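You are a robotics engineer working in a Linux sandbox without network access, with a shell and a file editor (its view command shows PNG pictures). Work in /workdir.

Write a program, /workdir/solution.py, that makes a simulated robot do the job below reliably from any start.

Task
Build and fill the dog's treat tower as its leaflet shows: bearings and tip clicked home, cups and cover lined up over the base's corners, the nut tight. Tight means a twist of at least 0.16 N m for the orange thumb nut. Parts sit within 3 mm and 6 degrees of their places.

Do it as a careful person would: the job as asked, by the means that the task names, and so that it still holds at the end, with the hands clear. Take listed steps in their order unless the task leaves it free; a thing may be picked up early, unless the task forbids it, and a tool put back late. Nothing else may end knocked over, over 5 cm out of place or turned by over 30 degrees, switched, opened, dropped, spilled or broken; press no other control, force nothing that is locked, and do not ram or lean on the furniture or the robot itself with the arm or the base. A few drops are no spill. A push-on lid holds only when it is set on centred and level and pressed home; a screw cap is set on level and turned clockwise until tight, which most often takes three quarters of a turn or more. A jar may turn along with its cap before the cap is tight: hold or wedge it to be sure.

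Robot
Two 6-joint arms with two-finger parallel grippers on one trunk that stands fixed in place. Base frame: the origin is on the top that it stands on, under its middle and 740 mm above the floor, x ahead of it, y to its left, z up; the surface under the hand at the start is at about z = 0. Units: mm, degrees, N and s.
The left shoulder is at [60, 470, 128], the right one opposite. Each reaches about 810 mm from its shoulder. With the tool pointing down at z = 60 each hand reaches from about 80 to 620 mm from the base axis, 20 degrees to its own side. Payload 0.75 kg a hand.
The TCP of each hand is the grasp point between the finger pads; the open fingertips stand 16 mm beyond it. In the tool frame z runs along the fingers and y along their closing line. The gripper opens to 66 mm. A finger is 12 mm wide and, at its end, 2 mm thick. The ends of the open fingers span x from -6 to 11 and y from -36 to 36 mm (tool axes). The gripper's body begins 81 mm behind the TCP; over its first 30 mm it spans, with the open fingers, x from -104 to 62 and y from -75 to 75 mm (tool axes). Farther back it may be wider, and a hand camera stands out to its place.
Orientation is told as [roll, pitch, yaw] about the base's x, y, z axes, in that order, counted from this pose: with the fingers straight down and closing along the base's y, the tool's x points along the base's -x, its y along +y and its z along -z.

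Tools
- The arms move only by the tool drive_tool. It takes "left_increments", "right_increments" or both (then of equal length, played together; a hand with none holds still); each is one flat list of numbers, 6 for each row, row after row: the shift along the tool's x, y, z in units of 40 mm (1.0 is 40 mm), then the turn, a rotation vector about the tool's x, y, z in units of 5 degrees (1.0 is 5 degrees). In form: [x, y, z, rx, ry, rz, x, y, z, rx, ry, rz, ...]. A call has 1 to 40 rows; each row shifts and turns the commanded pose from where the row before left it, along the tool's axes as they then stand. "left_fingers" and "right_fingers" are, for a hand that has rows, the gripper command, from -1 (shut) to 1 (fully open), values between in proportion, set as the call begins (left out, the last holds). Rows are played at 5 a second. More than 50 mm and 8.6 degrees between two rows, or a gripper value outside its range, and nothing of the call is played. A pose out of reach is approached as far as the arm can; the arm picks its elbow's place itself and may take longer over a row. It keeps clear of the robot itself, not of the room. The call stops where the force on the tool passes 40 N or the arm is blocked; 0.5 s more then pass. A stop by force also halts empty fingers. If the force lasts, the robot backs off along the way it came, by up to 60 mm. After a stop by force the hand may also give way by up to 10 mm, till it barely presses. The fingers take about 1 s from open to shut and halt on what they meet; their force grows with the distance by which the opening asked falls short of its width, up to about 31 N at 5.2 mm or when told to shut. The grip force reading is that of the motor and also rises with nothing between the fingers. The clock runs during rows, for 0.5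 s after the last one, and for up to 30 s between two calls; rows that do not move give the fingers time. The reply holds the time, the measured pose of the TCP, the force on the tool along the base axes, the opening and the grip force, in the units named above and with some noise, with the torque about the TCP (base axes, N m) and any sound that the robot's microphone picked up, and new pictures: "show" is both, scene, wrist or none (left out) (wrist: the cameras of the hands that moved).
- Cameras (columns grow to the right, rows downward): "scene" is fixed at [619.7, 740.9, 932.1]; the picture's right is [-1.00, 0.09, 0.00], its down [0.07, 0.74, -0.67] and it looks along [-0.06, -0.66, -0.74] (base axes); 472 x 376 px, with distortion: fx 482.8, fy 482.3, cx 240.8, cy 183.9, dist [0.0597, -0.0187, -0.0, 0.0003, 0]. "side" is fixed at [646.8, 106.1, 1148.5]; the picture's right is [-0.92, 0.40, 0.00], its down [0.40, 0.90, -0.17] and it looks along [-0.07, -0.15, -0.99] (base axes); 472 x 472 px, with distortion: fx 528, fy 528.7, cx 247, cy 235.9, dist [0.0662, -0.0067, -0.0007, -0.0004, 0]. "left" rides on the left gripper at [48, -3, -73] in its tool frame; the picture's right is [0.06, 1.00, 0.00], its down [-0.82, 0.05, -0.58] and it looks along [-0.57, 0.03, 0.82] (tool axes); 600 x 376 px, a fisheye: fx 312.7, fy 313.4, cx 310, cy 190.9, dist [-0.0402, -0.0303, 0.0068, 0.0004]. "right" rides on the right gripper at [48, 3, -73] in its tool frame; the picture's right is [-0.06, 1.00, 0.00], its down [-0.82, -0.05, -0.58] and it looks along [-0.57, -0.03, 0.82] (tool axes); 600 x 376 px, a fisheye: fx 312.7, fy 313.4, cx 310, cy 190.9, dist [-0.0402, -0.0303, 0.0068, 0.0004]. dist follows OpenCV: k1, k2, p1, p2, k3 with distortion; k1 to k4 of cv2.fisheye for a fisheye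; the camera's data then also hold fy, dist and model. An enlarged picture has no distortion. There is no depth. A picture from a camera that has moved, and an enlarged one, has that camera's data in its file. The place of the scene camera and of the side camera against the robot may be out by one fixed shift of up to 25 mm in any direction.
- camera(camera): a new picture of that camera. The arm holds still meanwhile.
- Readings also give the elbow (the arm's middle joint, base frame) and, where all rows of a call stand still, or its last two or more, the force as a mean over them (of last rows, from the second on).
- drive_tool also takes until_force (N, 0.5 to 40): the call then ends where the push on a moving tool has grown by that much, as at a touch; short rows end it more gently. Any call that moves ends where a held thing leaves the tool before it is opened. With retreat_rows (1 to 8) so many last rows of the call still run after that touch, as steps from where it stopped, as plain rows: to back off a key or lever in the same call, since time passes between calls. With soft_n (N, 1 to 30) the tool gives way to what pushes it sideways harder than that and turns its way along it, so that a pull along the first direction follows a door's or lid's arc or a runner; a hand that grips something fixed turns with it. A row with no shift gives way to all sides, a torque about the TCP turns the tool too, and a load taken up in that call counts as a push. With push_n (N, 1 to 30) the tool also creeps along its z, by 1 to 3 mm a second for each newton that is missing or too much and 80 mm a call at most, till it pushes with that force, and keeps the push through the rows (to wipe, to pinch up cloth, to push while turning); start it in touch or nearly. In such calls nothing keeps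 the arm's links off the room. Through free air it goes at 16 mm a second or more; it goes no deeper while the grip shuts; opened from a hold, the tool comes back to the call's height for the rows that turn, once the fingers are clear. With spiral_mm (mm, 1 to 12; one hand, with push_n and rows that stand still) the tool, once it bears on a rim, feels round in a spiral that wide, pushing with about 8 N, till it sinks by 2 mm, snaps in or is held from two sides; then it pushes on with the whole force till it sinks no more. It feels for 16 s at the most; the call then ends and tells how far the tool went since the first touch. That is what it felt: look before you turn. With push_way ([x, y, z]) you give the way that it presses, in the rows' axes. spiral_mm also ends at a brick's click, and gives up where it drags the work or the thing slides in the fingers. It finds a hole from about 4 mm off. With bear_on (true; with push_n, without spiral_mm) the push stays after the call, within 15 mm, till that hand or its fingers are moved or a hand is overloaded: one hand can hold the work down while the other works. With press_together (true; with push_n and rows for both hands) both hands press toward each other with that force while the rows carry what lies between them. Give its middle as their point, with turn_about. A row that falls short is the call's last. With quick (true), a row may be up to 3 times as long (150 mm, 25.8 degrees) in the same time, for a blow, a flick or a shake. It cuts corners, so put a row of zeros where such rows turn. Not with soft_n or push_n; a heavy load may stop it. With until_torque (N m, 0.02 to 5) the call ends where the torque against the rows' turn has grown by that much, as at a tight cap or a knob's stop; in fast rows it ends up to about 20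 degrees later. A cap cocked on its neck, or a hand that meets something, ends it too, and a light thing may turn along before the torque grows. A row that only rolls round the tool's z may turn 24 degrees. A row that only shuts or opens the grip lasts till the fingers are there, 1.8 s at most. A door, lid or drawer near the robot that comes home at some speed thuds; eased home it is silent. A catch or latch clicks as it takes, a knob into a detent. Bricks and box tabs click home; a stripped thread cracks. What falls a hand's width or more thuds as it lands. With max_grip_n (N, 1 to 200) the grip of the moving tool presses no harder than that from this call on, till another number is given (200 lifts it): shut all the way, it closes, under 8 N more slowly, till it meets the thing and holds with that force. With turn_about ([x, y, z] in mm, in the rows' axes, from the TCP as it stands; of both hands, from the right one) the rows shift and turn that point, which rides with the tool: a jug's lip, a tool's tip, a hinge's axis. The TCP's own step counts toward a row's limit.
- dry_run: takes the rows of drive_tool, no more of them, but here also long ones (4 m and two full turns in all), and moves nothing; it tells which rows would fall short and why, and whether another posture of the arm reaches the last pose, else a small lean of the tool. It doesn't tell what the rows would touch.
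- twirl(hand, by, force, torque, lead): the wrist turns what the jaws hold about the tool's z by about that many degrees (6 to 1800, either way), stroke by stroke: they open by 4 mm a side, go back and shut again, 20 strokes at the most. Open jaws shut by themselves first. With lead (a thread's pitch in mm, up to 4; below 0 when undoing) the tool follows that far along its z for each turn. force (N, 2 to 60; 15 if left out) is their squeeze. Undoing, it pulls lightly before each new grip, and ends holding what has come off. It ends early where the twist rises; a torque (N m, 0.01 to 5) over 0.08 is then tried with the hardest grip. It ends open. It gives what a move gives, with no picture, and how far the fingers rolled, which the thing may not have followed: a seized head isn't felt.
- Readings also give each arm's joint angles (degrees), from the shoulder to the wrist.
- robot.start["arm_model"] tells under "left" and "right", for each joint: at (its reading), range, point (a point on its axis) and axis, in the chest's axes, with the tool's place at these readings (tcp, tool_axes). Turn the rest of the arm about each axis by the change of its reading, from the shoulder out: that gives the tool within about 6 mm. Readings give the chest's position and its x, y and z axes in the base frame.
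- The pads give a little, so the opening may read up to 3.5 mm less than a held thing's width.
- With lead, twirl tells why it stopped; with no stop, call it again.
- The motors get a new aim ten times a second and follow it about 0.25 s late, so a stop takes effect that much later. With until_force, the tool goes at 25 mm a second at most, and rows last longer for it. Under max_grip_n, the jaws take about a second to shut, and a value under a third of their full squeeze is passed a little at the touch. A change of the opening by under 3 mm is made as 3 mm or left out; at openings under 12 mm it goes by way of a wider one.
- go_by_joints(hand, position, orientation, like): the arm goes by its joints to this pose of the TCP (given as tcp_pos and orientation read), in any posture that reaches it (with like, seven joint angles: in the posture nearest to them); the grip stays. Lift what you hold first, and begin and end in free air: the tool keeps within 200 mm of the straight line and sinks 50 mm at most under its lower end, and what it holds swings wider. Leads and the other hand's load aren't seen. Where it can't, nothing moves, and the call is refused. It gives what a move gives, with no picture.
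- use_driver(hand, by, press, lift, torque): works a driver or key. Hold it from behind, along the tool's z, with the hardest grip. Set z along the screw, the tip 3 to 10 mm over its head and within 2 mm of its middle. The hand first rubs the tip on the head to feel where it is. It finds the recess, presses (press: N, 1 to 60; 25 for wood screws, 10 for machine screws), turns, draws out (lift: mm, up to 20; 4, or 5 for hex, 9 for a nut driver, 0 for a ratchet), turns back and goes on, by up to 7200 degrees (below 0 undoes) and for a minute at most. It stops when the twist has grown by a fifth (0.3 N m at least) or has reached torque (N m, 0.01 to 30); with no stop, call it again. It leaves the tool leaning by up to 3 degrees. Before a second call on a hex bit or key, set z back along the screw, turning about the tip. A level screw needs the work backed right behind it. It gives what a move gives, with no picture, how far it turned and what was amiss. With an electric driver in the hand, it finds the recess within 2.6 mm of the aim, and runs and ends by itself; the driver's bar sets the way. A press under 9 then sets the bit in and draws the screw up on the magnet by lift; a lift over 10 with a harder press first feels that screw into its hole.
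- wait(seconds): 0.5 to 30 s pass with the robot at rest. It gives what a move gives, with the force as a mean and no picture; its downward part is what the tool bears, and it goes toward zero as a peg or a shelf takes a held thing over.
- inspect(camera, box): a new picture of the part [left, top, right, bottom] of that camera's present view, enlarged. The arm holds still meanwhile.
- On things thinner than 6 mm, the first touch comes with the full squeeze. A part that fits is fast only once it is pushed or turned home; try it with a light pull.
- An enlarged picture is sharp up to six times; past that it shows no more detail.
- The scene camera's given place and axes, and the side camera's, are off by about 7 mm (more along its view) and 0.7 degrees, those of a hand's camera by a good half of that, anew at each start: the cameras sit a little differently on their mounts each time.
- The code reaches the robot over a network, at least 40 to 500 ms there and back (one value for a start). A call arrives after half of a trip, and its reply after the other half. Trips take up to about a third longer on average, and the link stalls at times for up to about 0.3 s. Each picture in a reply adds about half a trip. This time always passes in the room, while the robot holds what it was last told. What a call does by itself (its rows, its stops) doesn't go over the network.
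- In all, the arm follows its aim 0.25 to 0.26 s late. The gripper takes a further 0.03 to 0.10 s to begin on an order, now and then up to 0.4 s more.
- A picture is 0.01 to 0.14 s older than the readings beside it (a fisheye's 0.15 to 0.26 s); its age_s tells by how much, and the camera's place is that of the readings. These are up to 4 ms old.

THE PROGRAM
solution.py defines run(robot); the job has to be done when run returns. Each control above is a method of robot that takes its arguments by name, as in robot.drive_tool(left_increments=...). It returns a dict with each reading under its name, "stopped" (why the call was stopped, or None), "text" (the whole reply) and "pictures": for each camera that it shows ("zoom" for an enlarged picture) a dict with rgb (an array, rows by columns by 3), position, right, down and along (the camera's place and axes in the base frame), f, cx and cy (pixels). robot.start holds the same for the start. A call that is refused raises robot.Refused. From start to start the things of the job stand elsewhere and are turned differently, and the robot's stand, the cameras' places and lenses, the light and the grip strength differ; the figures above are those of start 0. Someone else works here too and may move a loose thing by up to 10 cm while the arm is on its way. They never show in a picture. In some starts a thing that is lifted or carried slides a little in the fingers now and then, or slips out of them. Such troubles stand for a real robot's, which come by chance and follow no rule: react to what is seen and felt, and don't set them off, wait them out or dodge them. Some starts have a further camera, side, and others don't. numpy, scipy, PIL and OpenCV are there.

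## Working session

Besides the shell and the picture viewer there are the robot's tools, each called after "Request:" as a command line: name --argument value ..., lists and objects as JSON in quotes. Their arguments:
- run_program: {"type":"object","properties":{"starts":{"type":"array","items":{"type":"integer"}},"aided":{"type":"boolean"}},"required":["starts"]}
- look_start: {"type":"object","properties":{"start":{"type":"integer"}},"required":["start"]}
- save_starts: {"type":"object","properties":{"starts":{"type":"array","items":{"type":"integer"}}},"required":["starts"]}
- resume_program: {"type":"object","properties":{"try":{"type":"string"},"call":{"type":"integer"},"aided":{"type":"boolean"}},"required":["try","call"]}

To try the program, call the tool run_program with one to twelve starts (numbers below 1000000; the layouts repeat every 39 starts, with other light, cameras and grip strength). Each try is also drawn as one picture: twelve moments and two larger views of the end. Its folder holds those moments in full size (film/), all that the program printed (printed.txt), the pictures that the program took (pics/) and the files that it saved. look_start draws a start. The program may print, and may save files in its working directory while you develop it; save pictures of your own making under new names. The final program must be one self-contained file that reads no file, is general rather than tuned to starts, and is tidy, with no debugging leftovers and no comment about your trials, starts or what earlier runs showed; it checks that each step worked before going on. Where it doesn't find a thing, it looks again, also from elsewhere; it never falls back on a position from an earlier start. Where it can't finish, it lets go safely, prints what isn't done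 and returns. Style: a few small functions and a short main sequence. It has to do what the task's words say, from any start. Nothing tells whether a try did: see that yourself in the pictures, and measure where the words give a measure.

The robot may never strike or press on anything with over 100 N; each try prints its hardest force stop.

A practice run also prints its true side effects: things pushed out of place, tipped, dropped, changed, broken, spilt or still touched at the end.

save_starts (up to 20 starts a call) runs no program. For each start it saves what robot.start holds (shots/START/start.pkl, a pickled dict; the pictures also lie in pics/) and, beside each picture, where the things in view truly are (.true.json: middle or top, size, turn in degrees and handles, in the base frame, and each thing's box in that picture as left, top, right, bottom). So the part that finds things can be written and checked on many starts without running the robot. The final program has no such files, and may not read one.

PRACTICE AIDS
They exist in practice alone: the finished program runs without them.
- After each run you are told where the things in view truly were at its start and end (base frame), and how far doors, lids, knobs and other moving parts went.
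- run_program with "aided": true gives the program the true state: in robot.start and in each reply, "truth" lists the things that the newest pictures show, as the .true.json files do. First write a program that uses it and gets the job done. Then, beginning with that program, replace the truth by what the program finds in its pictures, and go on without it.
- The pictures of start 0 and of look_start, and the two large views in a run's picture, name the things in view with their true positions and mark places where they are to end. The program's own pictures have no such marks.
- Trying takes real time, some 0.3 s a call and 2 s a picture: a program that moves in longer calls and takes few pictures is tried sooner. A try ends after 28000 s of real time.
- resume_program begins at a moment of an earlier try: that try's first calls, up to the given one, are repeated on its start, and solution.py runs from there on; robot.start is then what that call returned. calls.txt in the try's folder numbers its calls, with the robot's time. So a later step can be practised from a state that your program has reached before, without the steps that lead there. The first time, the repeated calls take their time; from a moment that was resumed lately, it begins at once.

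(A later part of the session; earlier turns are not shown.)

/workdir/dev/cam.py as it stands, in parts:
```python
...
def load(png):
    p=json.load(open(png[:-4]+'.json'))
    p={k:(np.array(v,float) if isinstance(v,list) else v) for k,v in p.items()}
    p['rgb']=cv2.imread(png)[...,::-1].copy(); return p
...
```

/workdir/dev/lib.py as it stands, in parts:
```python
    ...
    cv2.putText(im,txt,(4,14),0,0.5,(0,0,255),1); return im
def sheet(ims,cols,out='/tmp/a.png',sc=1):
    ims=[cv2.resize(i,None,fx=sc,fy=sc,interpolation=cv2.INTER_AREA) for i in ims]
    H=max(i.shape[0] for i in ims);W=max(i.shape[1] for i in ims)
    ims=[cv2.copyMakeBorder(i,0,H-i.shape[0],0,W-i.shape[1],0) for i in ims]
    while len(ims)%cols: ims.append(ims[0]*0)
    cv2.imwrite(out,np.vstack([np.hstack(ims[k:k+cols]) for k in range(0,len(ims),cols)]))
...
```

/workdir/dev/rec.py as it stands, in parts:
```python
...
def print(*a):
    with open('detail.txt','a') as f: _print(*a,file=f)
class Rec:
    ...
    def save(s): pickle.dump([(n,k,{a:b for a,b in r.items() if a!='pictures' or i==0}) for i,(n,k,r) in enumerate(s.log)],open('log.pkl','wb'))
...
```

Request:
run_program --starts '[3300,3301,3302,3303,3304,3305,3306,3307,3308,3309,3310,3311]'

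```text
start 3300: the program ran to its end; ended at 1953 s after 1088 calls; force stops 0; side effects: none; picture: runs/061_start3300/film.png
truly, at the start (base frame, mm): cup tier middle [601.0, -170.0, 19.0], turned 90.0 degrees; liver treat middle [625.0, 195.0, 17.0], turned 90.0 degrees; liver treat middle [570.0, 255.0, 17.0], turned 140.0 degrees; liver treat middle [515.0, 315.0, 17.0], turned -170.0 degrees; cup tier middle [455.0, -315.0, 19.0], turned 90.0 degrees; spinach treat middle [570.0, 195.0, 17.0], turned 115.0 degrees; spinach treat middle [515.0, 255.0, 17.0], turned 165.0 degrees; spinach treat middle [625.0, 315.0, 17.0], turned -145.0 degrees; cup tier middle [601.0, -315.0, 19.0], turned 90.0 degrees; oat treat middle [515.0, 195.0, 17.0], turned 140.0 degrees; oat treat middle [625.0, 255.0, 17.0], turned -170.0 degrees; oat treat middle [570.0, 315.0, 17.0], turned -120.0 degrees; treat tower cover middle [455.0, -170.0, 17.0], turned 90.0 degrees; skate bearing middle [430.0, 180.0, 19.0], turned 90.0 degrees; skate bearing middle [430.0, 240.0, 19.0], turned 90.0 degrees; skate bearing middle [430.0, 300.0, 19.0], turned 90.0 degrees
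truly, at the end (base frame, mm): cup tier middle [492.0, -10.0, 31.0], turned 90.0 degrees; liver treat middle [528.0, -51.0, 32.0], turned 55.0 degrees; liver treat middle [528.0, 31.0, 32.0], turned 142.0 degrees; liver treat middle [457.0, -9.0, 32.0], turned -173.0 degrees; cup tier middle [493.0, -10.0, 52.0], turned 89.0 degrees; spinach treat middle [528.0, -52.0, 53.0], turned 100.0 degrees; spinach treat middle [528.0, 31.0, 53.0], turned -179.0 degrees; spinach treat middle [457.0, -9.0, 52.0], turned -168.0 degrees; cup tier middle [493.0, -10.0, 73.0], turned 89.0 degrees; oat treat middle [528.0, -54.0, 74.0], turned 137.0 degrees; oat treat middle [530.0, 31.0, 74.0], turned 177.0 degrees; oat treat middle [458.0, -9.0, 73.0], turned -128.0 degrees; treat tower cover middle [493.0, -10.0, 92.0], turned 90.0 degrees; skate bearing middle [504.0, -10.0, 39.0], turned 128.0 degrees; skate bearing middle [505.0, -10.0, 60.0], turned 107.0 degrees; skate bearing middle [505.0, -10.0, 81.0], turned 95.0 degrees
the bearing has clicked home at 26.1 mm
the liver treats lie 0.4 0.7 1.1 mm from their cups' middles
the bearing has clicked home at 47.1 mm
the spinach treats lie 0.1 1.5 0.4 mm from their cups' middles
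the bearing has clicked home at 68.2 mm
the oat treats lie 1.4 0.8 0.5 mm from their cups' middles
the nut holds a twist of 0.28 N m
the tip has clicked home at 102.2 mm
the tower is built and filled

start 3301: the program ran to its end; ended at 1428 s after 1004 calls; force stops 0; side effects: none; picture: runs/061_start3301/film.png
truly, at the start (base frame, mm): cup tier middle [601.0, -170.0, 19.0], turned 90.0 degrees; liver treat middle [625.0, 195.0, 17.0], turned 90.0 degrees; liver treat middle [570.0, 255.0, 17.0], turned 140.0 degrees; liver treat middle [515.0, 315.0, 17.0], turned -170.0 degrees; cup tier middle [455.0, -315.0, 19.0], turned 90.0 degrees; spinach treat middle [570.0, 195.0, 17.0], turned 115.0 degrees; spinach treat middle [515.0, 255.0, 17.0], turned 165.0 degrees; spinach treat middle [625.0, 315.0, 17.0], turned -145.0 degrees; cup tier middle [601.0, -315.0, 19.0], turned 90.0 degrees; oat treat middle [515.0, 195.0, 17.0], turned 140.0 degrees; oat treat middle [625.0, 255.0, 17.0], turned -170.0 degrees; oat treat middle [570.0, 315.0, 17.0], turned -120.0 degrees; treat tower cover middle [455.0, -170.0, 17.0], turned 90.0 degrees; skate bearing middle [430.0, 180.0, 19.0], turned 90.0 degrees; skate bearing middle [430.0, 240.0, 19.0], turned 90.0 degrees; skate bearing middle [430.0, 300.0, 19.0], turned 90.0 degrees
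truly, at the end (base frame, mm): cup tier middle [493.0, -9.0, 31.0], turned 89.0 degrees; liver treat middle [528.0, -51.0, 32.0], turned 56.0 degrees; liver treat middle [528.0, 30.0, 32.0], turned 134.0 degrees; liver treat middle [457.0, -10.0, 32.0], turned -168.0 degrees; cup tier middle [493.0, -10.0, 52.0], turned 89.0 degrees; spinach treat middle [527.0, -51.0, 53.0], turned 90.0 degrees; spinach treat middle [529.0, 32.0, 53.0], turned 174.0 degrees; spinach treat middle [457.0, -9.0, 53.0], turned -173.0 degrees; cup tier middle [493.0, -9.0, 73.0], turned 88.0 degrees; oat treat middle [526.0, -53.0, 74.0], turned 132.0 degrees; oat treat middle [530.0, 31.0, 74.0], turned 171.0 degrees; oat treat middle [457.0, -9.0, 74.0], turned -132.0 degrees; treat tower cover middle [493.0, -9.0, 92.0], turned 91.0 degrees; skate bearing middle [505.0, -9.0, 39.0], turned 118.0 degrees; skate bearing middle [505.0, -10.0, 60.0], turned 109.0 degrees; skate bearing middle [505.0, -9.0, 81.0], turned 96.0 degrees
the bearing has clicked home at 26.1 mm
the liver treats lie 0.4 0.8 0.8 mm from their cups' middles
the bearing has clicked home at 47.3 mm
the spinach treats lie 0.9 0.4 0.9 mm from their cups' middles
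the bearing has clicked home at 68.4 mm
the oat treats lie 1.3 0.5 0.4 mm from their cups' middles
the nut holds a twist of 0.29 N m
the tip has clicked home at 102.2 mm
the tower is built and filled

start 3302: the program ran to its end; ended at 1538 s after 962 calls; force stops 0; side effects: none; picture: runs/061_start3302/film.png
truly, at the start (base frame, mm): cup tier middle [601.0, -170.0, 19.0], turned 90.0 degrees; liver treat middle [625.0, 195.0, 17.0], turned 90.0 degrees; liver treat middle [570.0, 255.0, 17.0], turned 140.0 degrees; liver treat middle [515.0, 315.0, 17.0], turned -170.0 degrees; cup tier middle [455.0, -315.0, 19.0], turned 90.0 degrees; spinach treat middle [570.0, 195.0, 17.0], turned 115.0 degrees; spinach treat middle [515.0, 255.0, 17.0], turned 165.0 degrees; spinach treat middle [625.0, 315.0, 17.0], turned -145.0 degrees; cup tier middle [601.0, -315.0, 19.0], turned 90.0 degrees; oat treat middle [515.0, 195.0, 17.0], turned 140.0 degrees; oat treat middle [625.0, 255.0, 17.0], turned -170.0 degrees; oat treat middle [570.0, 315.0, 17.0], turned -120.0 degrees; treat tower cover middle [455.0, -170.0, 17.0], turned 90.0 degrees; skate bearing middle [430.0, 180.0, 19.0], turned 90.0 degrees; skate bearing middle [430.0, 240.0, 19.0], turned 90.0 degrees; skate bearing middle [430.0, 300.0, 19.0], turned 90.0 degrees
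truly, at the end (base frame, mm): cup tier middle [493.0, -11.0, 31.0], turned 90.0 degrees; liver treat middle [530.0, -54.0, 32.0], turned 56.0 degrees; liver treat middle [528.0, 28.0, 32.0], turned 132.0 degrees; liver treat middle [458.0, -12.0, 32.0], turned -175.0 degrees; cup tier middle [493.0, -11.0, 52.0], turned 89.0 degrees; spinach treat middle [529.0, -55.0, 53.0], turned 88.0 degrees; spinach treat middle [531.0, 30.0, 53.0], turned 170.0 degrees; spinach treat middle [457.0, -12.0, 53.0], turned -176.0 degrees; cup tier middle [493.0, -11.0, 73.0], turned 89.0 degrees; oat treat middle [528.0, -53.0, 74.0], turned 130.0 degrees; oat treat middle [529.0, 30.0, 74.0], turned 168.0 degrees; oat treat middle [457.0, -11.0, 74.0], turned -137.0 degrees; treat tower cover middle [494.0, -11.0, 92.0], turned 89.0 degrees; skate bearing middle [505.0, -11.0, 39.0], turned 123.0 degrees; skate bearing middle [505.0, -11.0, 60.0], turned 98.0 degrees; skate bearing middle [505.0, -12.0, 81.0], turned 99.0 degrees
the bearing has clicked home at 25.9 mm
the liver treats lie 1.7 1.8 1.0 mm from their cups' middles
the bearing has clicked home at 47.2 mm
the spinach treats lie 2.0 1.5 0.7 mm from their cups' middles
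the bearing has clicked home at 68.2 mm
the oat treats lie 0.2 0.6 1.0 mm from their cups' middles
the nut holds a twist of 0.44 N m
the tip has clicked home at 102.4 mm
the tower is built and filled

start 3303: the program ran to its end; ended at 1345 s after 924 calls; force stops 0; side effects: none; picture: runs/061_start3303/film.png
truly, at the start (base frame, mm): cup tier middle [601.0, -170.0, 19.0], turned 90.0 degrees; liver treat middle [625.0, 195.0, 17.0], turned 90.0 degrees; liver treat middle [570.0, 255.0, 17.0], turned 140.0 degrees; liver treat middle [515.0, 315.0, 17.0], turned -170.0 degrees; cup tier middle [455.0, -315.0, 19.0], turned 90.0 degrees; spinach treat middle [570.0, 195.0, 17.0], turned 115.0 degrees; spinach treat middle [515.0, 255.0, 17.0], turned 165.0 degrees; spinach treat middle [625.0, 315.0, 17.0], turned -145.0 degrees; cup tier middle [601.0, -315.0, 19.0], turned 90.0 degrees; oat treat middle [515.0, 195.0, 17.0], turned 140.0 degrees; oat treat middle [625.0, 255.0, 17.0], turned -170.0 degrees; oat treat middle [570.0, 315.0, 17.0], turned -120.0 degrees; treat tower cover middle [455.0, -170.0, 17.0], turned 90.0 degrees; skate bearing middle [430.0, 180.0, 19.0], turned 90.0 degrees; skate bearing middle [430.0, 240.0, 19.0], turned 90.0 degrees; skate bearing middle [430.0, 300.0, 19.0], turned 90.0 degrees
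truly, at the end (base frame, mm): cup tier middle [494.0, -9.0, 31.0], turned 90.0 degrees; liver treat middle [530.0, -51.0, 32.0], turned 55.0 degrees; liver treat middle [529.0, 32.0, 32.0], turned 142.0 degrees; liver treat middle [457.0, -9.0, 32.0], turned -166.0 degrees; cup tier middle [493.0, -9.0, 52.0], turned 91.0 degrees; spinach treat middle [530.0, -50.0, 53.0], turned 103.0 degrees; spinach treat middle [528.0, 32.0, 53.0], turned -180.0 degrees; spinach treat middle [457.0, -10.0, 53.0], turned -166.0 degrees; cup tier middle [493.0, -9.0, 73.0], turned 90.0 degrees; oat treat middle [529.0, -51.0, 74.0], turned 139.0 degrees; oat treat middle [528.0, 32.0, 74.0], turned 177.0 degrees; oat treat middle [457.0, -10.0, 74.0], turned -127.0 degrees; treat tower cover middle [493.0, -10.0, 92.0], turned 91.0 degrees; skate bearing middle [506.0, -9.0, 39.0], turned 118.0 degrees; skate bearing middle [505.0, -9.0, 60.0], turned 112.0 degrees; skate bearing middle [505.0, -9.0, 81.0], turned 99.0 degrees
the bearing has clicked home at 26.0 mm
the liver treats lie 1.9 0.6 0.3 mm from their cups' middles
the bearing has clicked home at 47.1 mm
the spinach treats lie 0.6 0.5 0.2 mm from their cups' middles
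the bearing has clicked home at 68.3 mm
the oat treats lie 0.6 0.7 0.2 mm from their cups' middles
the nut holds a twist of 0.35 N m
the tip has clicked home at 102.1 mm
the tower is built and filled

start 3304: the program ran to its end; ended at 1332 s after 923 calls; force stops 0; side effects: none; picture: runs/061_start3304/film.png
truly, at the start (base frame, mm): cup tier middle [601.0, -170.0, 19.0], turned 90.0 degrees; liver treat middle [625.0, 195.0, 17.0], turned 90.0 degrees; liver treat middle [570.0, 255.0, 17.0], turned 140.0 degrees; liver treat middle [515.0, 315.0, 17.0], turned -170.0 degrees; cup tier middle [455.0, -315.0, 19.0], turned 90.0 degrees; spinach treat middle [570.0, 195.0, 17.0], turned 115.0 degrees; spinach treat middle [515.0, 255.0, 17.0], turned 165.0 degrees; spinach treat middle [625.0, 315.0, 17.0], turned -145.0 degrees; cup tier middle [601.0, -315.0, 19.0], turned 90.0 degrees; oat treat middle [515.0, 195.0, 17.0], turned 140.0 degrees; oat treat middle [625.0, 255.0, 17.0], turned -170.0 degrees; oat treat middle [570.0, 315.0, 17.0], turned -120.0 degrees; treat tower cover middle [455.0, -170.0, 17.0], turned 90.0 degrees; skate bearing middle [430.0, 180.0, 19.0], turned 90.0 degrees; skate bearing middle [430.0, 240.0, 19.0], turned 90.0 degrees; skate bearing middle [430.0, 300.0, 19.0], turned 90.0 degrees
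truly, at the end (base frame, mm): cup tier middle [493.0, -9.0, 31.0], turned 89.0 degrees; liver treat middle [528.0, -50.0, 32.0], turned 49.0 degrees; liver treat middle [529.0, 32.0, 32.0], turned 139.0 degrees; liver treat middle [457.0, -9.0, 32.0], turned -168.0 degrees; cup tier middle [493.0, -9.0, 52.0], turned 89.0 degrees; spinach treat middle [529.0, -51.0, 53.0], turned 98.0 degrees; spinach treat middle [530.0, 32.0, 53.0], turned 180.0 degrees; spinach treat middle [457.0, -9.0, 53.0], turned -169.0 degrees; cup tier middle [493.0, -9.0, 73.0], turned 89.0 degrees; oat treat middle [526.0, -52.0, 74.0], turned 136.0 degrees; oat treat middle [530.0, 31.0, 74.0], turned 175.0 degrees; oat treat middle [457.0, -9.0, 74.0], turned -128.0 degrees; treat tower cover middle [493.0, -10.0, 92.0], turned 90.0 degrees; skate bearing middle [505.0, -9.0, 39.0], turned 116.0 degrees; skate bearing middle [505.0, -9.0, 60.0], turned 105.0 degrees; skate bearing middle [505.0, -10.0, 81.0], turned 96.0 degrees
the bearing has clicked home at 26.0 mm
the liver treats lie 0.9 0.9 0.8 mm from their cups' middles
the bearing has clicked home at 47.2 mm
the spinach treats lie 0.1 0.6 0.3 mm from their cups' middles
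the bearing has clicked home at 68.3 mm
the oat treats lie 1.6 0.1 0.5 mm from their cups' middles
the nut holds a twist of 0.36 N m
the tip has clicked home at 102.4 mm
the tower is built and filled

start 3305: the program ran to its end; ended at 1697 s after 1038 calls; force stops 0; side effects: none; picture: runs/061_start3305/film.png
truly, at the start (base frame, mm): cup tier middle [601.0, -170.0, 19.0], turned 90.0 degrees; liver treat middle [625.0, 195.0, 17.0], turned 90.0 degrees; liver treat middle [570.0, 255.0, 17.0], turned 140.0 degrees; liver treat middle [515.0, 315.0, 17.0], turned -170.0 degrees; cup tier middle [455.0, -315.0, 19.0], turned 90.0 degrees; spinach treat middle [570.0, 195.0, 17.0], turned 115.0 degrees; spinach treat middle [515.0, 255.0, 17.0], turned 165.0 degrees; spinach treat middle [625.0, 315.0, 17.0], turned -145.0 degrees; cup tier middle [601.0, -315.0, 19.0], turned 90.0 degrees; oat treat middle [515.0, 195.0, 17.0], turned 140.0 degrees; oat treat middle [625.0, 255.0, 17.0], turned -170.0 degrees; oat treat middle [570.0, 315.0, 17.0], turned -120.0 degrees; treat tower cover middle [455.0, -170.0, 17.0], turned 90.0 degrees; skate bearing middle [430.0, 180.0, 19.0], turned 90.0 degrees; skate bearing middle [430.0, 240.0, 19.0], turned 90.0 degrees; skate bearing middle [430.0, 300.0, 19.0], turned 90.0 degrees
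truly, at the end (base frame, mm): cup tier middle [492.0, -9.0, 31.0], turned 88.0 degrees; liver treat middle [528.0, -51.0, 32.0], turned 56.0 degrees; liver treat middle [528.0, 31.0, 32.0], turned 136.0 degrees; liver treat middle [456.0, -8.0, 32.0], turned -167.0 degrees; cup tier middle [493.0, -9.0, 52.0], turned 90.0 degrees; spinach treat middle [529.0, -51.0, 53.0], turned 97.0 degrees; spinach treat middle [528.0, 33.0, 53.0], turned 180.0 degrees; spinach treat middle [457.0, -8.0, 53.0], turned -171.0 degrees; cup tier middle [493.0, -9.0, 73.0], turned 90.0 degrees; oat treat middle [528.0, -51.0, 74.0], turned 135.0 degrees; oat treat middle [528.0, 31.0, 74.0], turned 172.0 degrees; oat treat middle [457.0, -9.0, 74.0], turned -131.0 degrees; treat tower cover middle [493.0, -9.0, 92.0], turned 90.0 degrees; skate bearing middle [504.0, -9.0, 39.0], turned 116.0 degrees; skate bearing middle [505.0, -9.0, 60.0], turned 108.0 degrees; skate bearing middle [505.0, -9.0, 81.0], turned 95.0 degrees
the bearing has clicked home at 26.0 mm
the liver treats lie 0.9 0.9 0.1 mm from their cups' middles
the bearing has clicked home at 47.2 mm
the spinach treats lie 1.5 0.8 1.1 mm from their cups' middles
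the bearing has clicked home at 68.3 mm
the oat treats lie 0.6 1.8 0.4 mm from their cups' middles
the nut holds a twist of 0.27 N m
the tip has clicked home at 102.3 mm
the tower is built and filled

start 3306: the program ran to its end; ended at 1815 s after 991 calls; force stops 0; side effects: none; picture: runs/061_start3306/film.png
truly, at the start (base frame, mm): cup tier middle [601.0, -170.0, 19.0], turned 90.0 degrees; liver treat middle [625.0, 195.0, 17.0], turned 90.0 degrees; liver treat middle [570.0, 255.0, 17.0], turned 140.0 degrees; liver treat middle [515.0, 315.0, 17.0], turned -170.0 degrees; cup tier middle [455.0, -315.0, 19.0], turned 90.0 degrees; spinach treat middle [570.0, 195.0, 17.0], turned 115.0 degrees; spinach treat middle [515.0, 255.0, 17.0], turned 165.0 degrees; spinach treat middle [625.0, 315.0, 17.0], turned -145.0 degrees; cup tier middle [601.0, -315.0, 19.0], turned 90.0 degrees; oat treat middle [515.0, 195.0, 17.0], turned 140.0 degrees; oat treat middle [625.0, 255.0, 17.0], turned -170.0 degrees; oat treat middle [570.0, 315.0, 17.0], turned -120.0 degrees; treat tower cover middle [455.0, -170.0, 17.0], turned 90.0 degrees; skate bearing middle [430.0, 180.0, 19.0], turned 90.0 degrees; skate bearing middle [430.0, 240.0, 19.0], turned 90.0 degrees; skate bearing middle [430.0, 300.0, 19.0], turned 90.0 degrees
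truly, at the end (base frame, mm): cup tier middle [493.0, -9.0, 31.0], turned 89.0 degrees; liver treat middle [529.0, -52.0, 32.0], turned 56.0 degrees; liver treat middle [529.0, 32.0, 32.0], turned 138.0 degrees; liver treat middle [456.0, -8.0, 32.0], turned -166.0 degrees; cup tier middle [493.0, -9.0, 52.0], turned 89.0 degrees; spinach treat middle [527.0, -52.0, 53.0], turned 95.0 degrees; spinach treat middle [529.0, 31.0, 53.0], turned 178.0 degrees; spinach treat middle [456.0, -9.0, 53.0], turned -170.0 degrees; cup tier middle [493.0, -9.0, 73.0], turned 89.0 degrees; oat treat middle [528.0, -53.0, 74.0], turned 136.0 degrees; oat treat middle [528.0, 33.0, 74.0], turned 175.0 degrees; oat treat middle [457.0, -8.0, 74.0], turned -130.0 degrees; treat tower cover middle [493.0, -9.0, 92.0], turned 91.0 degrees; skate bearing middle [505.0, -9.0, 39.0], turned 118.0 degrees; skate bearing middle [505.0, -9.0, 60.0], turned 110.0 degrees; skate bearing middle [505.0, -9.0, 81.0], turned 95.0 degrees
the bearing has clicked home at 25.9 mm
the liver treats lie 1.2 0.4 0.4 mm from their cups' middles
the bearing has clicked home at 47.3 mm
the spinach treats lie 0.2 0.6 0.6 mm from their cups' middles
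the bearing has clicked home at 68.1 mm
the oat treats lie 0.7 1.9 0.2 mm from their cups' middles
the nut holds a twist of 0.36 N m
the tip has clicked home at 102.0 mm
the tower is built and filled

start 3307: the program ran to its end; ended at 1597 s after 926 calls; force stops 0; side effects: none; picture: runs/061_start3307/film.png
truly, at the start (base frame, mm): cup tier middle [601.0, -170.0, 19.0], turned 90.0 degrees; liver treat middle [625.0, 195.0, 17.0], turned 90.0 degrees; liver treat middle [570.0, 255.0, 17.0], turned 140.0 degrees; liver treat middle [515.0, 315.0, 17.0], turned -170.0 degrees; cup tier middle [455.0, -315.0, 19.0], turned 90.0 degrees; spinach treat middle [570.0, 195.0, 17.0], turned 115.0 degrees; spinach treat middle [515.0, 255.0, 17.0], turned 165.0 degrees; spinach treat middle [625.0, 315.0, 17.0], turned -145.0 degrees; cup tier middle [601.0, -315.0, 19.0], turned 90.0 degrees; oat treat middle [515.0, 195.0, 17.0], turned 140.0 degrees; oat treat middle [625.0, 255.0, 17.0], turned -170.0 degrees; oat treat middle [570.0, 315.0, 17.0], turned -120.0 degrees; treat tower cover middle [455.0, -170.0, 17.0], turned 90.0 degrees; skate bearing middle [430.0, 180.0, 19.0], turned 90.0 degrees; skate bearing middle [430.0, 240.0, 19.0], turned 90.0 degrees; skate bearing middle [430.0, 300.0, 19.0], turned 90.0 degrees
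truly, at the end (base frame, mm): cup tier middle [493.0, -10.0, 31.0], turned 89.0 degrees; liver treat middle [528.0, -54.0, 32.0], turned 52.0 degrees; liver treat middle [528.0, 30.0, 32.0], turned 132.0 degrees; liver treat middle [457.0, -10.0, 32.0], turned 124.0 degrees; cup tier middle [493.0, -11.0, 52.0], turned 91.0 degrees; spinach treat middle [529.0, -53.0, 53.0], turned 83.0 degrees; spinach treat middle [527.0, 30.0, 53.0], turned 175.0 degrees; spinach treat middle [457.0, -10.0, 53.0], turned -175.0 degrees; cup tier middle [493.0, -11.0, 73.0], turned 91.0 degrees; oat treat middle [530.0, -52.0, 74.0], turned 132.0 degrees; oat treat middle [528.0, 30.0, 74.0], turned 171.0 degrees; oat treat middle [457.0, -11.0, 74.0], turned -134.0 degrees; treat tower cover middle [493.0, -10.0, 92.0], turned 91.0 degrees; skate bearing middle [505.0, -11.0, 39.0], turned 118.0 degrees; skate bearing middle [505.0, -11.0, 60.0], turned 98.0 degrees; skate bearing middle [505.0, -11.0, 81.0], turned 99.0 degrees
the bearing has clicked home at 26.0 mm
the liver treats lie 1.8 1.2 0.3 mm from their cups' middles
the bearing has clicked home at 47.1 mm
the spinach treats lie 1.1 1.0 1.4 mm from their cups' middles
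the bearing has clicked home at 68.3 mm
the oat treats lie 0.6 0.8 1.5 mm from their cups' middles
the nut holds a twist of 0.35 N m
the tip has clicked home at 102.3 mm
the tower is built and filled

start 3308: the program ran to its end; ended at 1754 s after 1073 calls; force stops 0; side effects: none; picture: runs/061_start3308/film.png
truly, at the start (base frame, mm): cup tier middle [601.0, -170.0, 19.0], turned 90.0 degrees; liver treat middle [625.0, 195.0, 17.0], turned 90.0 degrees; liver treat middle [570.0, 255.0, 17.0], turned 140.0 degrees; liver treat middle [515.0, 315.0, 17.0], turned -170.0 degrees; cup tier middle [455.0, -315.0, 19.0], turned 90.0 degrees; spinach treat middle [570.0, 195.0, 17.0], turned 115.0 degrees; spinach treat middle [515.0, 255.0, 17.0], turned 165.0 degrees; spinach treat middle [625.0, 315.0, 17.0], turned -145.0 degrees; cup tier middle [601.0, -315.0, 19.0], turned 90.0 degrees; oat treat middle [515.0, 195.0, 17.0], turned 140.0 degrees; oat treat middle [625.0, 255.0, 17.0], turned -170.0 degrees; oat treat middle [570.0, 315.0, 17.0], turned -120.0 degrees; treat tower cover middle [455.0, -170.0, 17.0], turned 90.0 degrees; skate bearing middle [430.0, 180.0, 19.0], turned 90.0 degrees; skate bearing middle [430.0, 240.0, 19.0], turned 90.0 degrees; skate bearing middle [430.0, 300.0, 19.0], turned 90.0 degrees
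truly, at the end (base frame, mm): cup tier middle [493.0, -10.0, 31.0], turned 89.0 degrees; liver treat middle [528.0, -50.0, 32.0], turned 52.0 degrees; liver treat middle [528.0, 31.0, 32.0], turned 143.0 degrees; liver treat middle [457.0, -9.0, 32.0], turned -166.0 degrees; cup tier middle [493.0, -10.0, 52.0], turned 88.0 degrees; spinach treat middle [528.0, -52.0, 53.0], turned 98.0 degrees; spinach treat middle [528.0, 31.0, 52.0], turned 176.0 degrees; spinach treat middle [457.0, -8.0, 53.0], turned -174.0 degrees; cup tier middle [493.0, -9.0, 73.0], turned 87.0 degrees; oat treat middle [526.0, -54.0, 73.0], turned 133.0 degrees; oat treat middle [530.0, 29.0, 73.0], turned 171.0 degrees; oat treat middle [456.0, -7.0, 74.0], turned -132.0 degrees; treat tower cover middle [492.0, -10.0, 92.0], turned 89.0 degrees; skate bearing middle [505.0, -10.0, 39.0], turned 119.0 degrees; skate bearing middle [505.0, -10.0, 60.0], turned 107.0 degrees; skate bearing middle [505.0, -10.0, 81.0], turned 96.0 degrees
the bearing has clicked home at 26.0 mm
the liver treats lie 0.6 0.6 0.5 mm from their cups' middles
the bearing has clicked home at 47.2 mm
the spinach treats lie 0.7 1.2 0.7 mm from their cups' middles
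the bearing has clicked home at 68.3 mm
the oat treats lie 0.7 0.5 0.9 mm from their cups' middles
the nut holds a twist of 0.26 N m
the tip has clicked home at 102.5 mm
the tower is built and filled

start 3309: the program ran to its end; ended at 1773 s after 944 calls; force stops 0; side effects: none; picture: runs/061_start3309/film.png
truly, at the start (base frame, mm): cup tier middle [551.0, -220.0, 19.0], turned 90.0 degrees; liver treat middle [575.0, 145.0, 17.0], turned 90.0 degrees; liver treat middle [520.0, 205.0, 17.0], turned 140.0 degrees; liver treat middle [465.0, 265.0, 17.0], turned -170.0 degrees; cup tier middle [405.0, -365.0, 19.0], turned 90.0 degrees; spinach treat middle [520.0, 145.0, 17.0], turned 115.0 degrees; spinach treat middle [465.0, 205.0, 17.0], turned 165.0 degrees; spinach treat middle [575.0, 265.0, 17.0], turned -145.0 degrees; cup tier middle [551.0, -365.0, 19.0], turned 90.0 degrees; oat treat middle [465.0, 145.0, 17.0], turned 140.0 degrees; oat treat middle [575.0, 205.0, 17.0], turned -170.0 degrees; oat treat middle [520.0, 265.0, 17.0], turned -120.0 degrees; treat tower cover middle [405.0, -220.0, 17.0], turned 90.0 degrees; skate bearing middle [380.0, 130.0, 19.0], turned 90.0 degrees; skate bearing middle [380.0, 190.0, 19.0], turned 90.0 degrees; skate bearing middle [380.0, 250.0, 19.0], turned 90.0 degrees
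truly, at the end (base frame, mm): cup tier middle [442.0, -59.0, 31.0], turned 89.0 degrees; liver treat middle [478.0, -101.0, 32.0], turned 73.0 degrees; liver treat middle [478.0, -19.0, 32.0], turned 144.0 degrees; liver treat middle [406.0, -59.0, 32.0], turned -165.0 degrees; cup tier middle [442.0, -60.0, 52.0], turned 89.0 degrees; spinach treat middle [476.0, -102.0, 53.0], turned 108.0 degrees; spinach treat middle [479.0, -19.0, 53.0], turned -178.0 degrees; spinach treat middle [406.0, -59.0, 53.0], turned -163.0 degrees; cup tier middle [443.0, -60.0, 73.0], turned 90.0 degrees; oat treat middle [478.0, -103.0, 74.0], turned 149.0 degrees; oat treat middle [478.0, -17.0, 74.0], turned -180.0 degrees; oat treat middle [406.0, -58.0, 74.0], turned -121.0 degrees; treat tower cover middle [442.0, -60.0, 92.0], turned 89.0 degrees; skate bearing middle [454.0, -60.0, 39.0], turned 123.0 degrees; skate bearing middle [454.0, -60.0, 60.0], turned 115.0 degrees; skate bearing middle [455.0, -60.0, 81.0], turned 110.0 degrees
the bearing has clicked home at 25.9 mm
the liver treats lie 1.2 1.5 0.4 mm from their cups' middles
the bearing has clicked home at 47.1 mm
the spinach treats lie 0.5 0.0 0.4 mm from their cups' middles
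the bearing has clicked home at 68.2 mm
the oat treats lie 1.5 1.1 1.7 mm from their cups' middles
the nut holds a twist of 0.35 N m
the tip has clicked home at 102.0 mm
the tower is built and filled

start 3310: the program ran to its end; ended at 1375 s after 930 calls; force stops 0; side effects: none; picture: runs/061_start3310/film.png
truly, at the start (base frame, mm): cup tier middle [601.0, -170.0, 19.0], turned 90.0 degrees; liver treat middle [625.0, 195.0, 17.0], turned 90.0 degrees; liver treat middle [570.0, 255.0, 17.0], turned 140.0 degrees; liver treat middle [515.0, 315.0, 17.0], turned -170.0 degrees; cup tier middle [455.0, -315.0, 19.0], turned 90.0 degrees; spinach treat middle [570.0, 195.0, 17.0], turned 115.0 degrees; spinach treat middle [515.0, 255.0, 17.0], turned 165.0 degrees; spinach treat middle [625.0, 315.0, 17.0], turned -145.0 degrees; cup tier middle [601.0, -315.0, 19.0], turned 90.0 degrees; oat treat middle [515.0, 195.0, 17.0], turned 140.0 degrees; oat treat middle [625.0, 255.0, 17.0], turned -170.0 degrees; oat treat middle [570.0, 315.0, 17.0], turned -120.0 degrees; treat tower cover middle [455.0, -170.0, 17.0], turned 90.0 degrees; skate bearing middle [430.0, 180.0, 19.0], turned 90.0 degrees; skate bearing middle [430.0, 240.0, 19.0], turned 90.0 degrees; skate bearing middle [430.0, 300.0, 19.0], turned 90.0 degrees
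truly, at the end (base frame, mm): cup tier middle [492.0, -9.0, 31.0], turned 88.0 degrees; liver treat middle [528.0, -53.0, 32.0], turned 59.0 degrees; liver treat middle [528.0, 31.0, 32.0], turned 133.0 degrees; liver treat middle [456.0, -9.0, 32.0], turned -168.0 degrees; cup tier middle [492.0, -10.0, 52.0], turned 90.0 degrees; spinach treat middle [529.0, -52.0, 53.0], turned 93.0 degrees; spinach treat middle [527.0, 31.0, 53.0], turned 177.0 degrees; spinach treat middle [456.0, -9.0, 53.0], turned -173.0 degrees; cup tier middle [492.0, -9.0, 73.0], turned 88.0 degrees; oat treat middle [526.0, -53.0, 74.0], turned 132.0 degrees; oat treat middle [528.0, 30.0, 73.0], turned 170.0 degrees; oat treat middle [456.0, -8.0, 74.0], turned -136.0 degrees; treat tower cover middle [492.0, -10.0, 92.0], turned 90.0 degrees; skate bearing middle [504.0, -10.0, 39.0], turned 117.0 degrees; skate bearing middle [504.0, -10.0, 60.0], turned 115.0 degrees; skate bearing middle [504.0, -10.0, 81.0], turned 94.0 degrees
the bearing has clicked home at 26.0 mm
the liver treats lie 1.9 0.7 0.5 mm from their cups' middles
the bearing has clicked home at 47.2 mm
the spinach treats lie 1.4 1.0 1.5 mm from their cups' middles
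the bearing has clicked home at 68.3 mm
the oat treats lie 0.3 1.0 1.2 mm from their cups' middles
the nut holds a twist of 0.29 N m
the tip has clicked home at 102.3 mm
the tower is built and filled

start 3311: the program ran to its end; ended at 1557 s after 1019 calls; force stops 0; side effects: none; picture: runs/061_start3311/film.png
truly, at the start (base frame, mm): cup tier middle [601.0, -170.0, 19.0], turned 90.0 degrees; liver treat middle [625.0, 195.0, 17.0], turned 90.0 degrees; liver treat middle [570.0, 255.0, 17.0], turned 140.0 degrees; liver treat middle [515.0, 315.0, 17.0], turned -170.0 degrees; cup tier middle [455.0, -315.0, 19.0], turned 90.0 degrees; spinach treat middle [570.0, 195.0, 17.0], turned 115.0 degrees; spinach treat middle [515.0, 255.0, 17.0], turned 165.0 degrees; spinach treat middle [625.0, 315.0, 17.0], turned -145.0 degrees; cup tier middle [601.0, -315.0, 19.0], turned 90.0 degrees; oat treat middle [515.0, 195.0, 17.0], turned 140.0 degrees; oat treat middle [625.0, 255.0, 17.0], turned -170.0 degrees; oat treat middle [570.0, 315.0, 17.0], turned -120.0 degrees; treat tower cover middle [455.0, -170.0, 17.0], turned 90.0 degrees; skate bearing middle [430.0, 180.0, 19.0], turned 90.0 degrees; skate bearing middle [430.0, 240.0, 19.0], turned 90.0 degrees; skate bearing middle [430.0, 300.0, 19.0], turned 90.0 degrees
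truly, at the end (base frame, mm): cup tier middle [493.0, -9.0, 31.0], turned 90.0 degrees; liver treat middle [528.0, -50.0, 32.0], turned 49.0 degrees; liver treat middle [530.0, 32.0, 32.0], turned 132.0 degrees; liver treat middle [457.0, -9.0, 32.0], turned -167.0 degrees; cup tier middle [493.0, -9.0, 52.0], turned 89.0 degrees; spinach treat middle [528.0, -52.0, 53.0], turned 98.0 degrees; spinach treat middle [530.0, 32.0, 53.0], turned 176.0 degrees; spinach treat middle [458.0, -8.0, 53.0], turned -173.0 degrees; cup tier middle [493.0, -9.0, 73.0], turned 89.0 degrees; oat treat middle [527.0, -52.0, 74.0], turned 132.0 degrees; oat treat middle [529.0, 32.0, 74.0], turned 172.0 degrees; oat treat middle [458.0, -8.0, 74.0], turned -133.0 degrees; treat tower cover middle [493.0, -9.0, 92.0], turned 91.0 degrees; skate bearing middle [505.0, -9.0, 39.0], turned 115.0 degrees; skate bearing middle [505.0, -9.0, 60.0], turned 111.0 degrees; skate bearing middle [505.0, -9.0, 81.0], turned 99.0 degrees
the bearing has clicked home at 25.9 mm
the liver treats lie 0.7 1.0 0.6 mm from their cups' middles
the bearing has clicked home at 47.0 mm
the spinach treats lie 0.1 0.3 0.5 mm from their cups' middles
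the bearing has clicked home at 68.2 mm
the oat treats lie 0.3 0.2 0.3 mm from their cups' middles
the nut holds a twist of 0.25 N m
the tip has clicked home at 101.9 mm
the tower is built and filled
```

```bash
cd /workdir && cmp solution.py bak/solution_061.py && cmp solution.py runs/061_start3311/solution.py; cat > /tmp/m.py <<'E'
import numpy as np
D={
3300:([(504,-10),(505,-10),(505,-10)],(90,89,89),90,[(528,-51),(528,31),(457,-9),(528,-52),(528,31),(457,-9),(528,-54),(530,31),(458,-9)]),
3301:([(505,-9),(505,-10),(505,-9)],(89,89,88),91,[(528,-51),(528,30),(457,-10),(527,-51),(529,32),(457,-9),(526,-53),(530,31),(457,-9)]),
3302:([(505,-11),(505,-11),(505,-12)],(90,89,89),89,[(530,-54),(528,28),(458,-12),(529,-55),(531,30),(457,-12),(528,-53),(529,30),(457,-11)]),
3303:([(506,-9),(505,-9),(505,-9)],(90,91,90),91,[(530,-51),(529,32),(457,-9),(530,-50),(528,32),(457,-10),(529,-51),(528,32),(457,-10)]),
3304:([(505,-9),(505,-9),(505,-10)],(89,89,89),90,[(528,-50),(529,32),(457,-9),(529,-51),(530,32),(457,-9),(526,-52),(530,31),(457,-9)]),
3305:([(504,-9),(505,-9),(505,-9)],(88,90,90),90,[(528,-51),(528,31),(456,-8),(529,-51),(528,33),(457,-8),(528,-51),(528,31),(457,-9)]),
3306:([(505,-9),(505,-9),(505,-9)],(89,89,89),91,[(529,-52),(529,32),(456,-8),(527,-52),(529,31),(456,-9),(528,-53),(528,33),(457,-8)]),
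3307:([(505,-11),(505,-11),(505,-11)],(89,91,91),91,[(528,-54),(528,30),(457,-10),(529,-53),(527,30),(457,-10),(530,-52),(528,30),(457,-11)]),
3308:([(505,-10),(505,-10),(505,-10)],(89,88,87),89,[(528,-50),(528,31),(457,-9),(528,-52),(528,31),(457,-8),(526,-54),(530,29),(456,-7)]),
3309:([(454,-60),(454,-60),(455,-60)],(89,89,90),89,[(478,-101),(478,-19),(406,-59),(476,-102),(479,-19),(406,-59),(478,-103),(478,-17),(406,-58)]),
3310:([(504,-10),(504,-10),(504,-10)],(88,90,88),90,[(528,-53),(528,31),(456,-9),(529,-52),(527,31),(456,-9),(526,-53),(528,30),(456,-8)]),
3311:([(505,-9),(505,-9),(505,-9)],(90,89,89),91,[(528,-50),(530,32),(457,-9),(528,-52),(530,32),(458,-8),(527,-52),(529,32),(458,-8)]),
}
for s,(rods,yaws,cov,tr) in D.items():
    o=[]; rod=np.mean(rods,0)
    for k,p in enumerate(tr):
        a=np.radians(yaws[k//3]-90+(-60,60,180)[k%3])
        o.append(np.hypot(*(np.array(p)-rod-48*np.array([np.cos(a),np.sin(a)]))))
    print(s,np.round(o,1),'max',round(max(o),1),'| worst layer turn',max(abs(y-90) for y in (*yaws,cov)))
E
python3 /tmp/m.py
python3 - <<'E'
# pick-up looks (close view of a loose part) and re-search pictures per try
import glob,json,os,numpy as np
for d in sorted(glob.glob('/workdir/runs/061_*')):
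    fs=sorted(glob.glob(d+'/pics/*.json'),key=lambda f:int(os.path.basename(f).split('_')[0]))[3:]
    N=[(int(os.path.basename(f).split('_')[0]),os.path.basename(f).split('_')[1][:-5],json.load(open(f))) for f in fs]
    ns={n for n,_,_ in N}
    single=[(n,np.round(j['position']).astype(int).tolist()) for n,k,j in N if k=='zoom' and n-1 not in ns and n+1 not in ns]
    full=[(n,k) for n,k,j in N if k in('left','right') and n>75]
    print(d[-4:],'pick-up looks',len(single),'| searches after the survey',full)
E
python3 - <<'E'
from PIL import Image
import glob
ims=[Image.open(d+'/film.png').convert('RGB').crop((0,600,640,1000)).resize((480,300)) for d in sorted(glob.glob('/workdir/runs/061_*'))]
W=Image.new('RGB',(480*4,300*3))
for k,im in enumerate(ims): W.paste(im,(480*(k%4),300*(k//4)))
W.save('/tmp/ends.png')
E
```

```text
3300 [0.9 0.9 1.1 0.1 1.4 0.4 2.  0.6 1.3] max 2.0 | worst layer turn 1
3301 [0.4 2.5 1.5 1.3 0.7 0.5 2.  0.6 1.3] max 2.5 | worst layer turn 2
3302 [1.5 2.4 1.2 1.8 1.3 1.5 0.4 0.7 0.5] max 2.4 | worst layer turn 1
3303 [0.8 0.7 0.3 0.2 1.2 0.4 0.5 1.4 1.1] max 1.4 | worst layer turn 1
3304 [1.3 0.7 0.5 0.8 0.3 0.5 2.4 0.9 0.5] max 2.4 | worst layer turn 1
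3305 [0.9 2.2 1.  0.5 0.8 1.1 0.8 1.7 0.3] max 2.2 | worst layer turn 2
3306 [1.3 0.7 1.  1.6 1.4 1.3 2.  1.9 0.2] max 2.0 | worst layer turn 1
3307 [1.1 1.7 0.2 1.1 1.6 1.8 0.3 1.  0.8] max 1.8 | worst layer turn 1
3308 [2.  1.7 0.2 0.6 2.5 0.3 1.5 1.7 1.2] max 2.5 | worst layer turn 3
3309 [1.1 1.1 0.4 1.6 0.2 0.4 1.5 1.5 2. ] max 2.0 | worst layer turn 1
3310 [1.6 1.5 0.7 1.1 1.2 1.  0.8 1.6 0.3] max 1.6 | worst layer turn 2
3311 [1.2 1.2 0.  1.1 0.3 1.  1.6 0.7 1. ] max 1.6 | worst layer turn 1
3300 pick-up looks 21 | searches after the survey []
3301 pick-up looks 20 | searches after the survey [(358, 'left')]
3302 pick-up looks 18 | searches after the survey []
3303 pick-up looks 18 | searches after the survey []
3304 pick-up looks 19 | searches after the survey []
3305 pick-up looks 20 | searches after the survey []
3306 pick-up looks 18 | searches after the survey []
3307 pick-up looks 20 | searches after the survey [(227, 'left')]
3308 pick-up looks 21 | searches after the survey []
3309 pick-up looks 22 | searches after the survey [(622, 'right')]
3310 pick-up looks 20 | searches after the survey [(575, 'left')]
3311 pick-up looks 20 | searches after the survey []
```

View /tmp/ends.png

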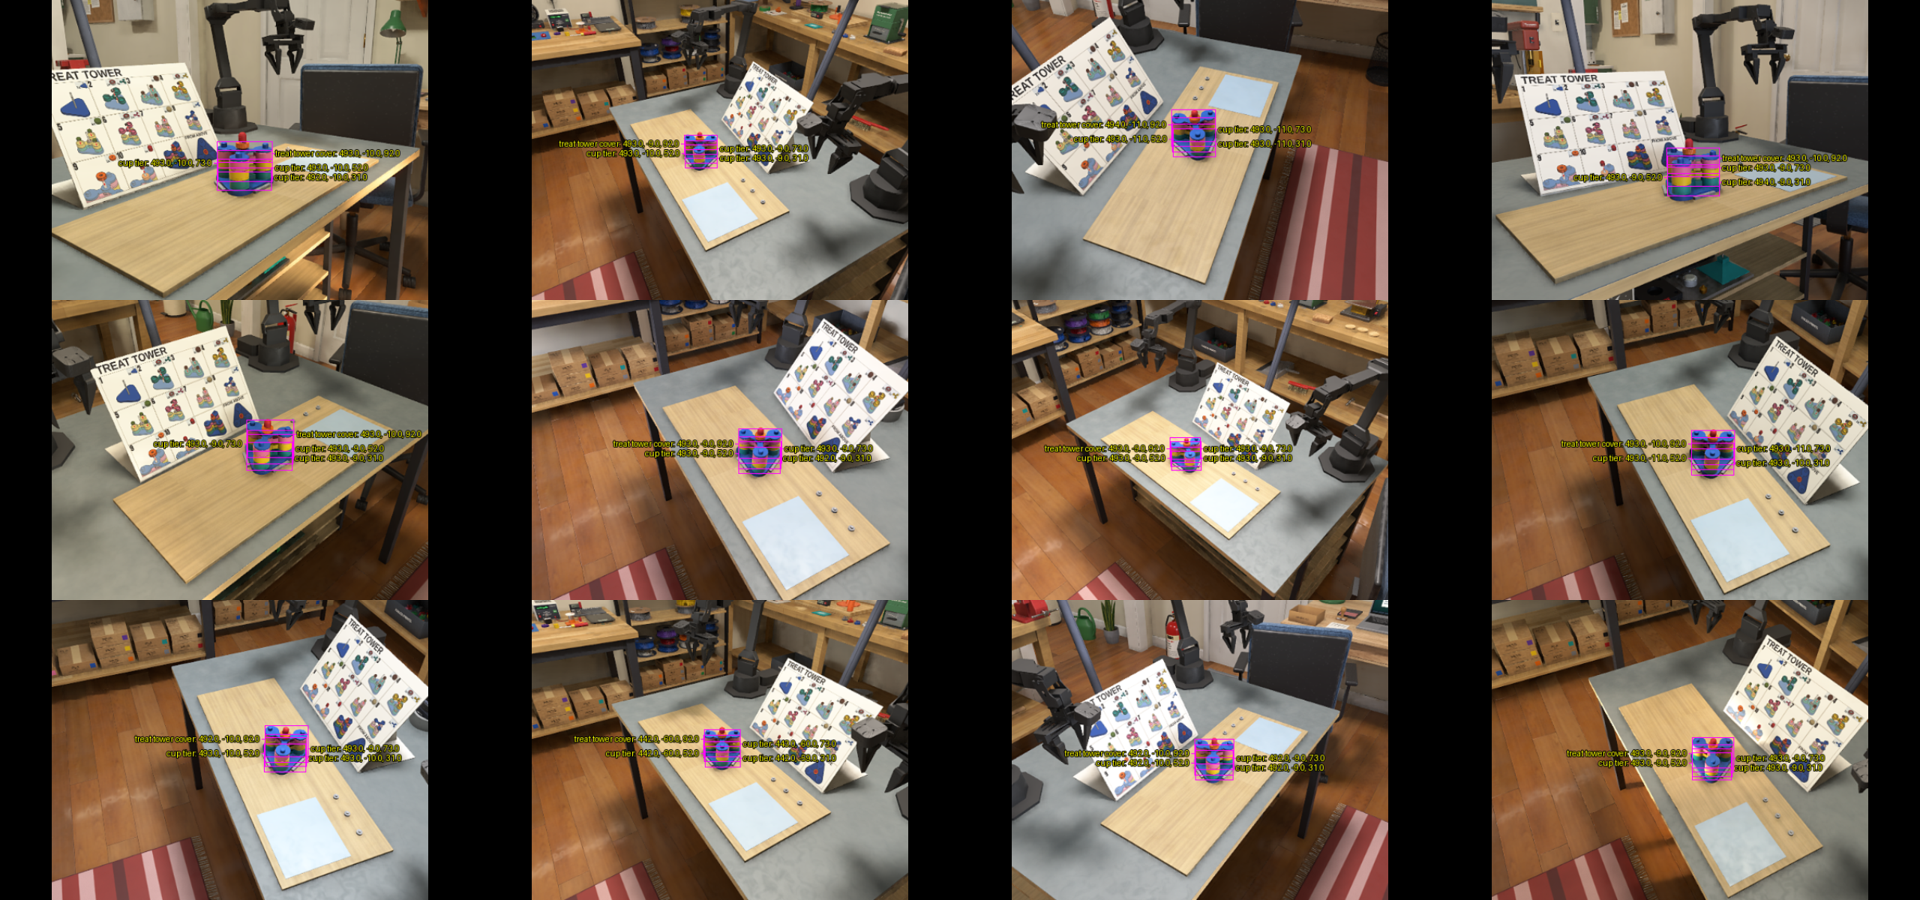

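```bash
cd /workdir && python3 - <<'E'
import glob,json,os,cv2,numpy as np
rows=[]
for s,n0 in ((3301,358),(3307,227),(3309,622),(3310,575)):
    fs=sorted(glob.glob(f'runs/061_start{s}/pics/*.png'),key=lambda f:int(os.path.basename(f).split('_')[0]))
    ns=[int(os.path.basename(f).split('_')[0]) for f in fs]; k=ns.index(n0); row=[]
    print(s,[(ns[i],np.round(json.load(open(fs[i][:-4]+'.json'))['position']).astype(int).tolist()) for i in range(k-3,k+2)])
    for i in range(k-3,k+2):
        im=cv2.imread(fs[i]); sc=min(260/im.shape[0],360/im.shape[1]); im=cv2.resize(im,None,fx=sc,fy=sc,interpolation=cv2.INTER_AREA); cv2.putText(im,f'{s}/{ns[i]}',(4,16),0,0.55,(0,0,255),2)
        row.append(cv2.copyMakeBorder(im,0,262-im.shape[0],0,362-im.shape[1],0))
    rows.append(np.hstack(row))
cv2.imwrite('/tmp/a.png',np.vstack(rows))
E
```

```text
3301 [(350, [430, 223, 247]), (351, [416, -247, 257]), (356, [500, 251, 93]), (358, [475, 251, 239]), (362, [577, 206, 95])]
3307 [(219, [460, 89, 205]), (220, [414, -233, 248]), (224, [455, 382, 95]), (227, [415, 349, 234]), (231, [427, 303, 96])]
3309 [(614, [402, 191, 250]), (615, [373, -292, 246]), (620, [303, -258, 124]), (622, [322, -281, 230]), (626, [371, -257, 125])]
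3310 [(564, [464, 93, 201]), (565, [406, -240, 253]), (569, [500, 367, 94]), (575, [469, 349, 226]), (580, [482, 306, 95])]
```

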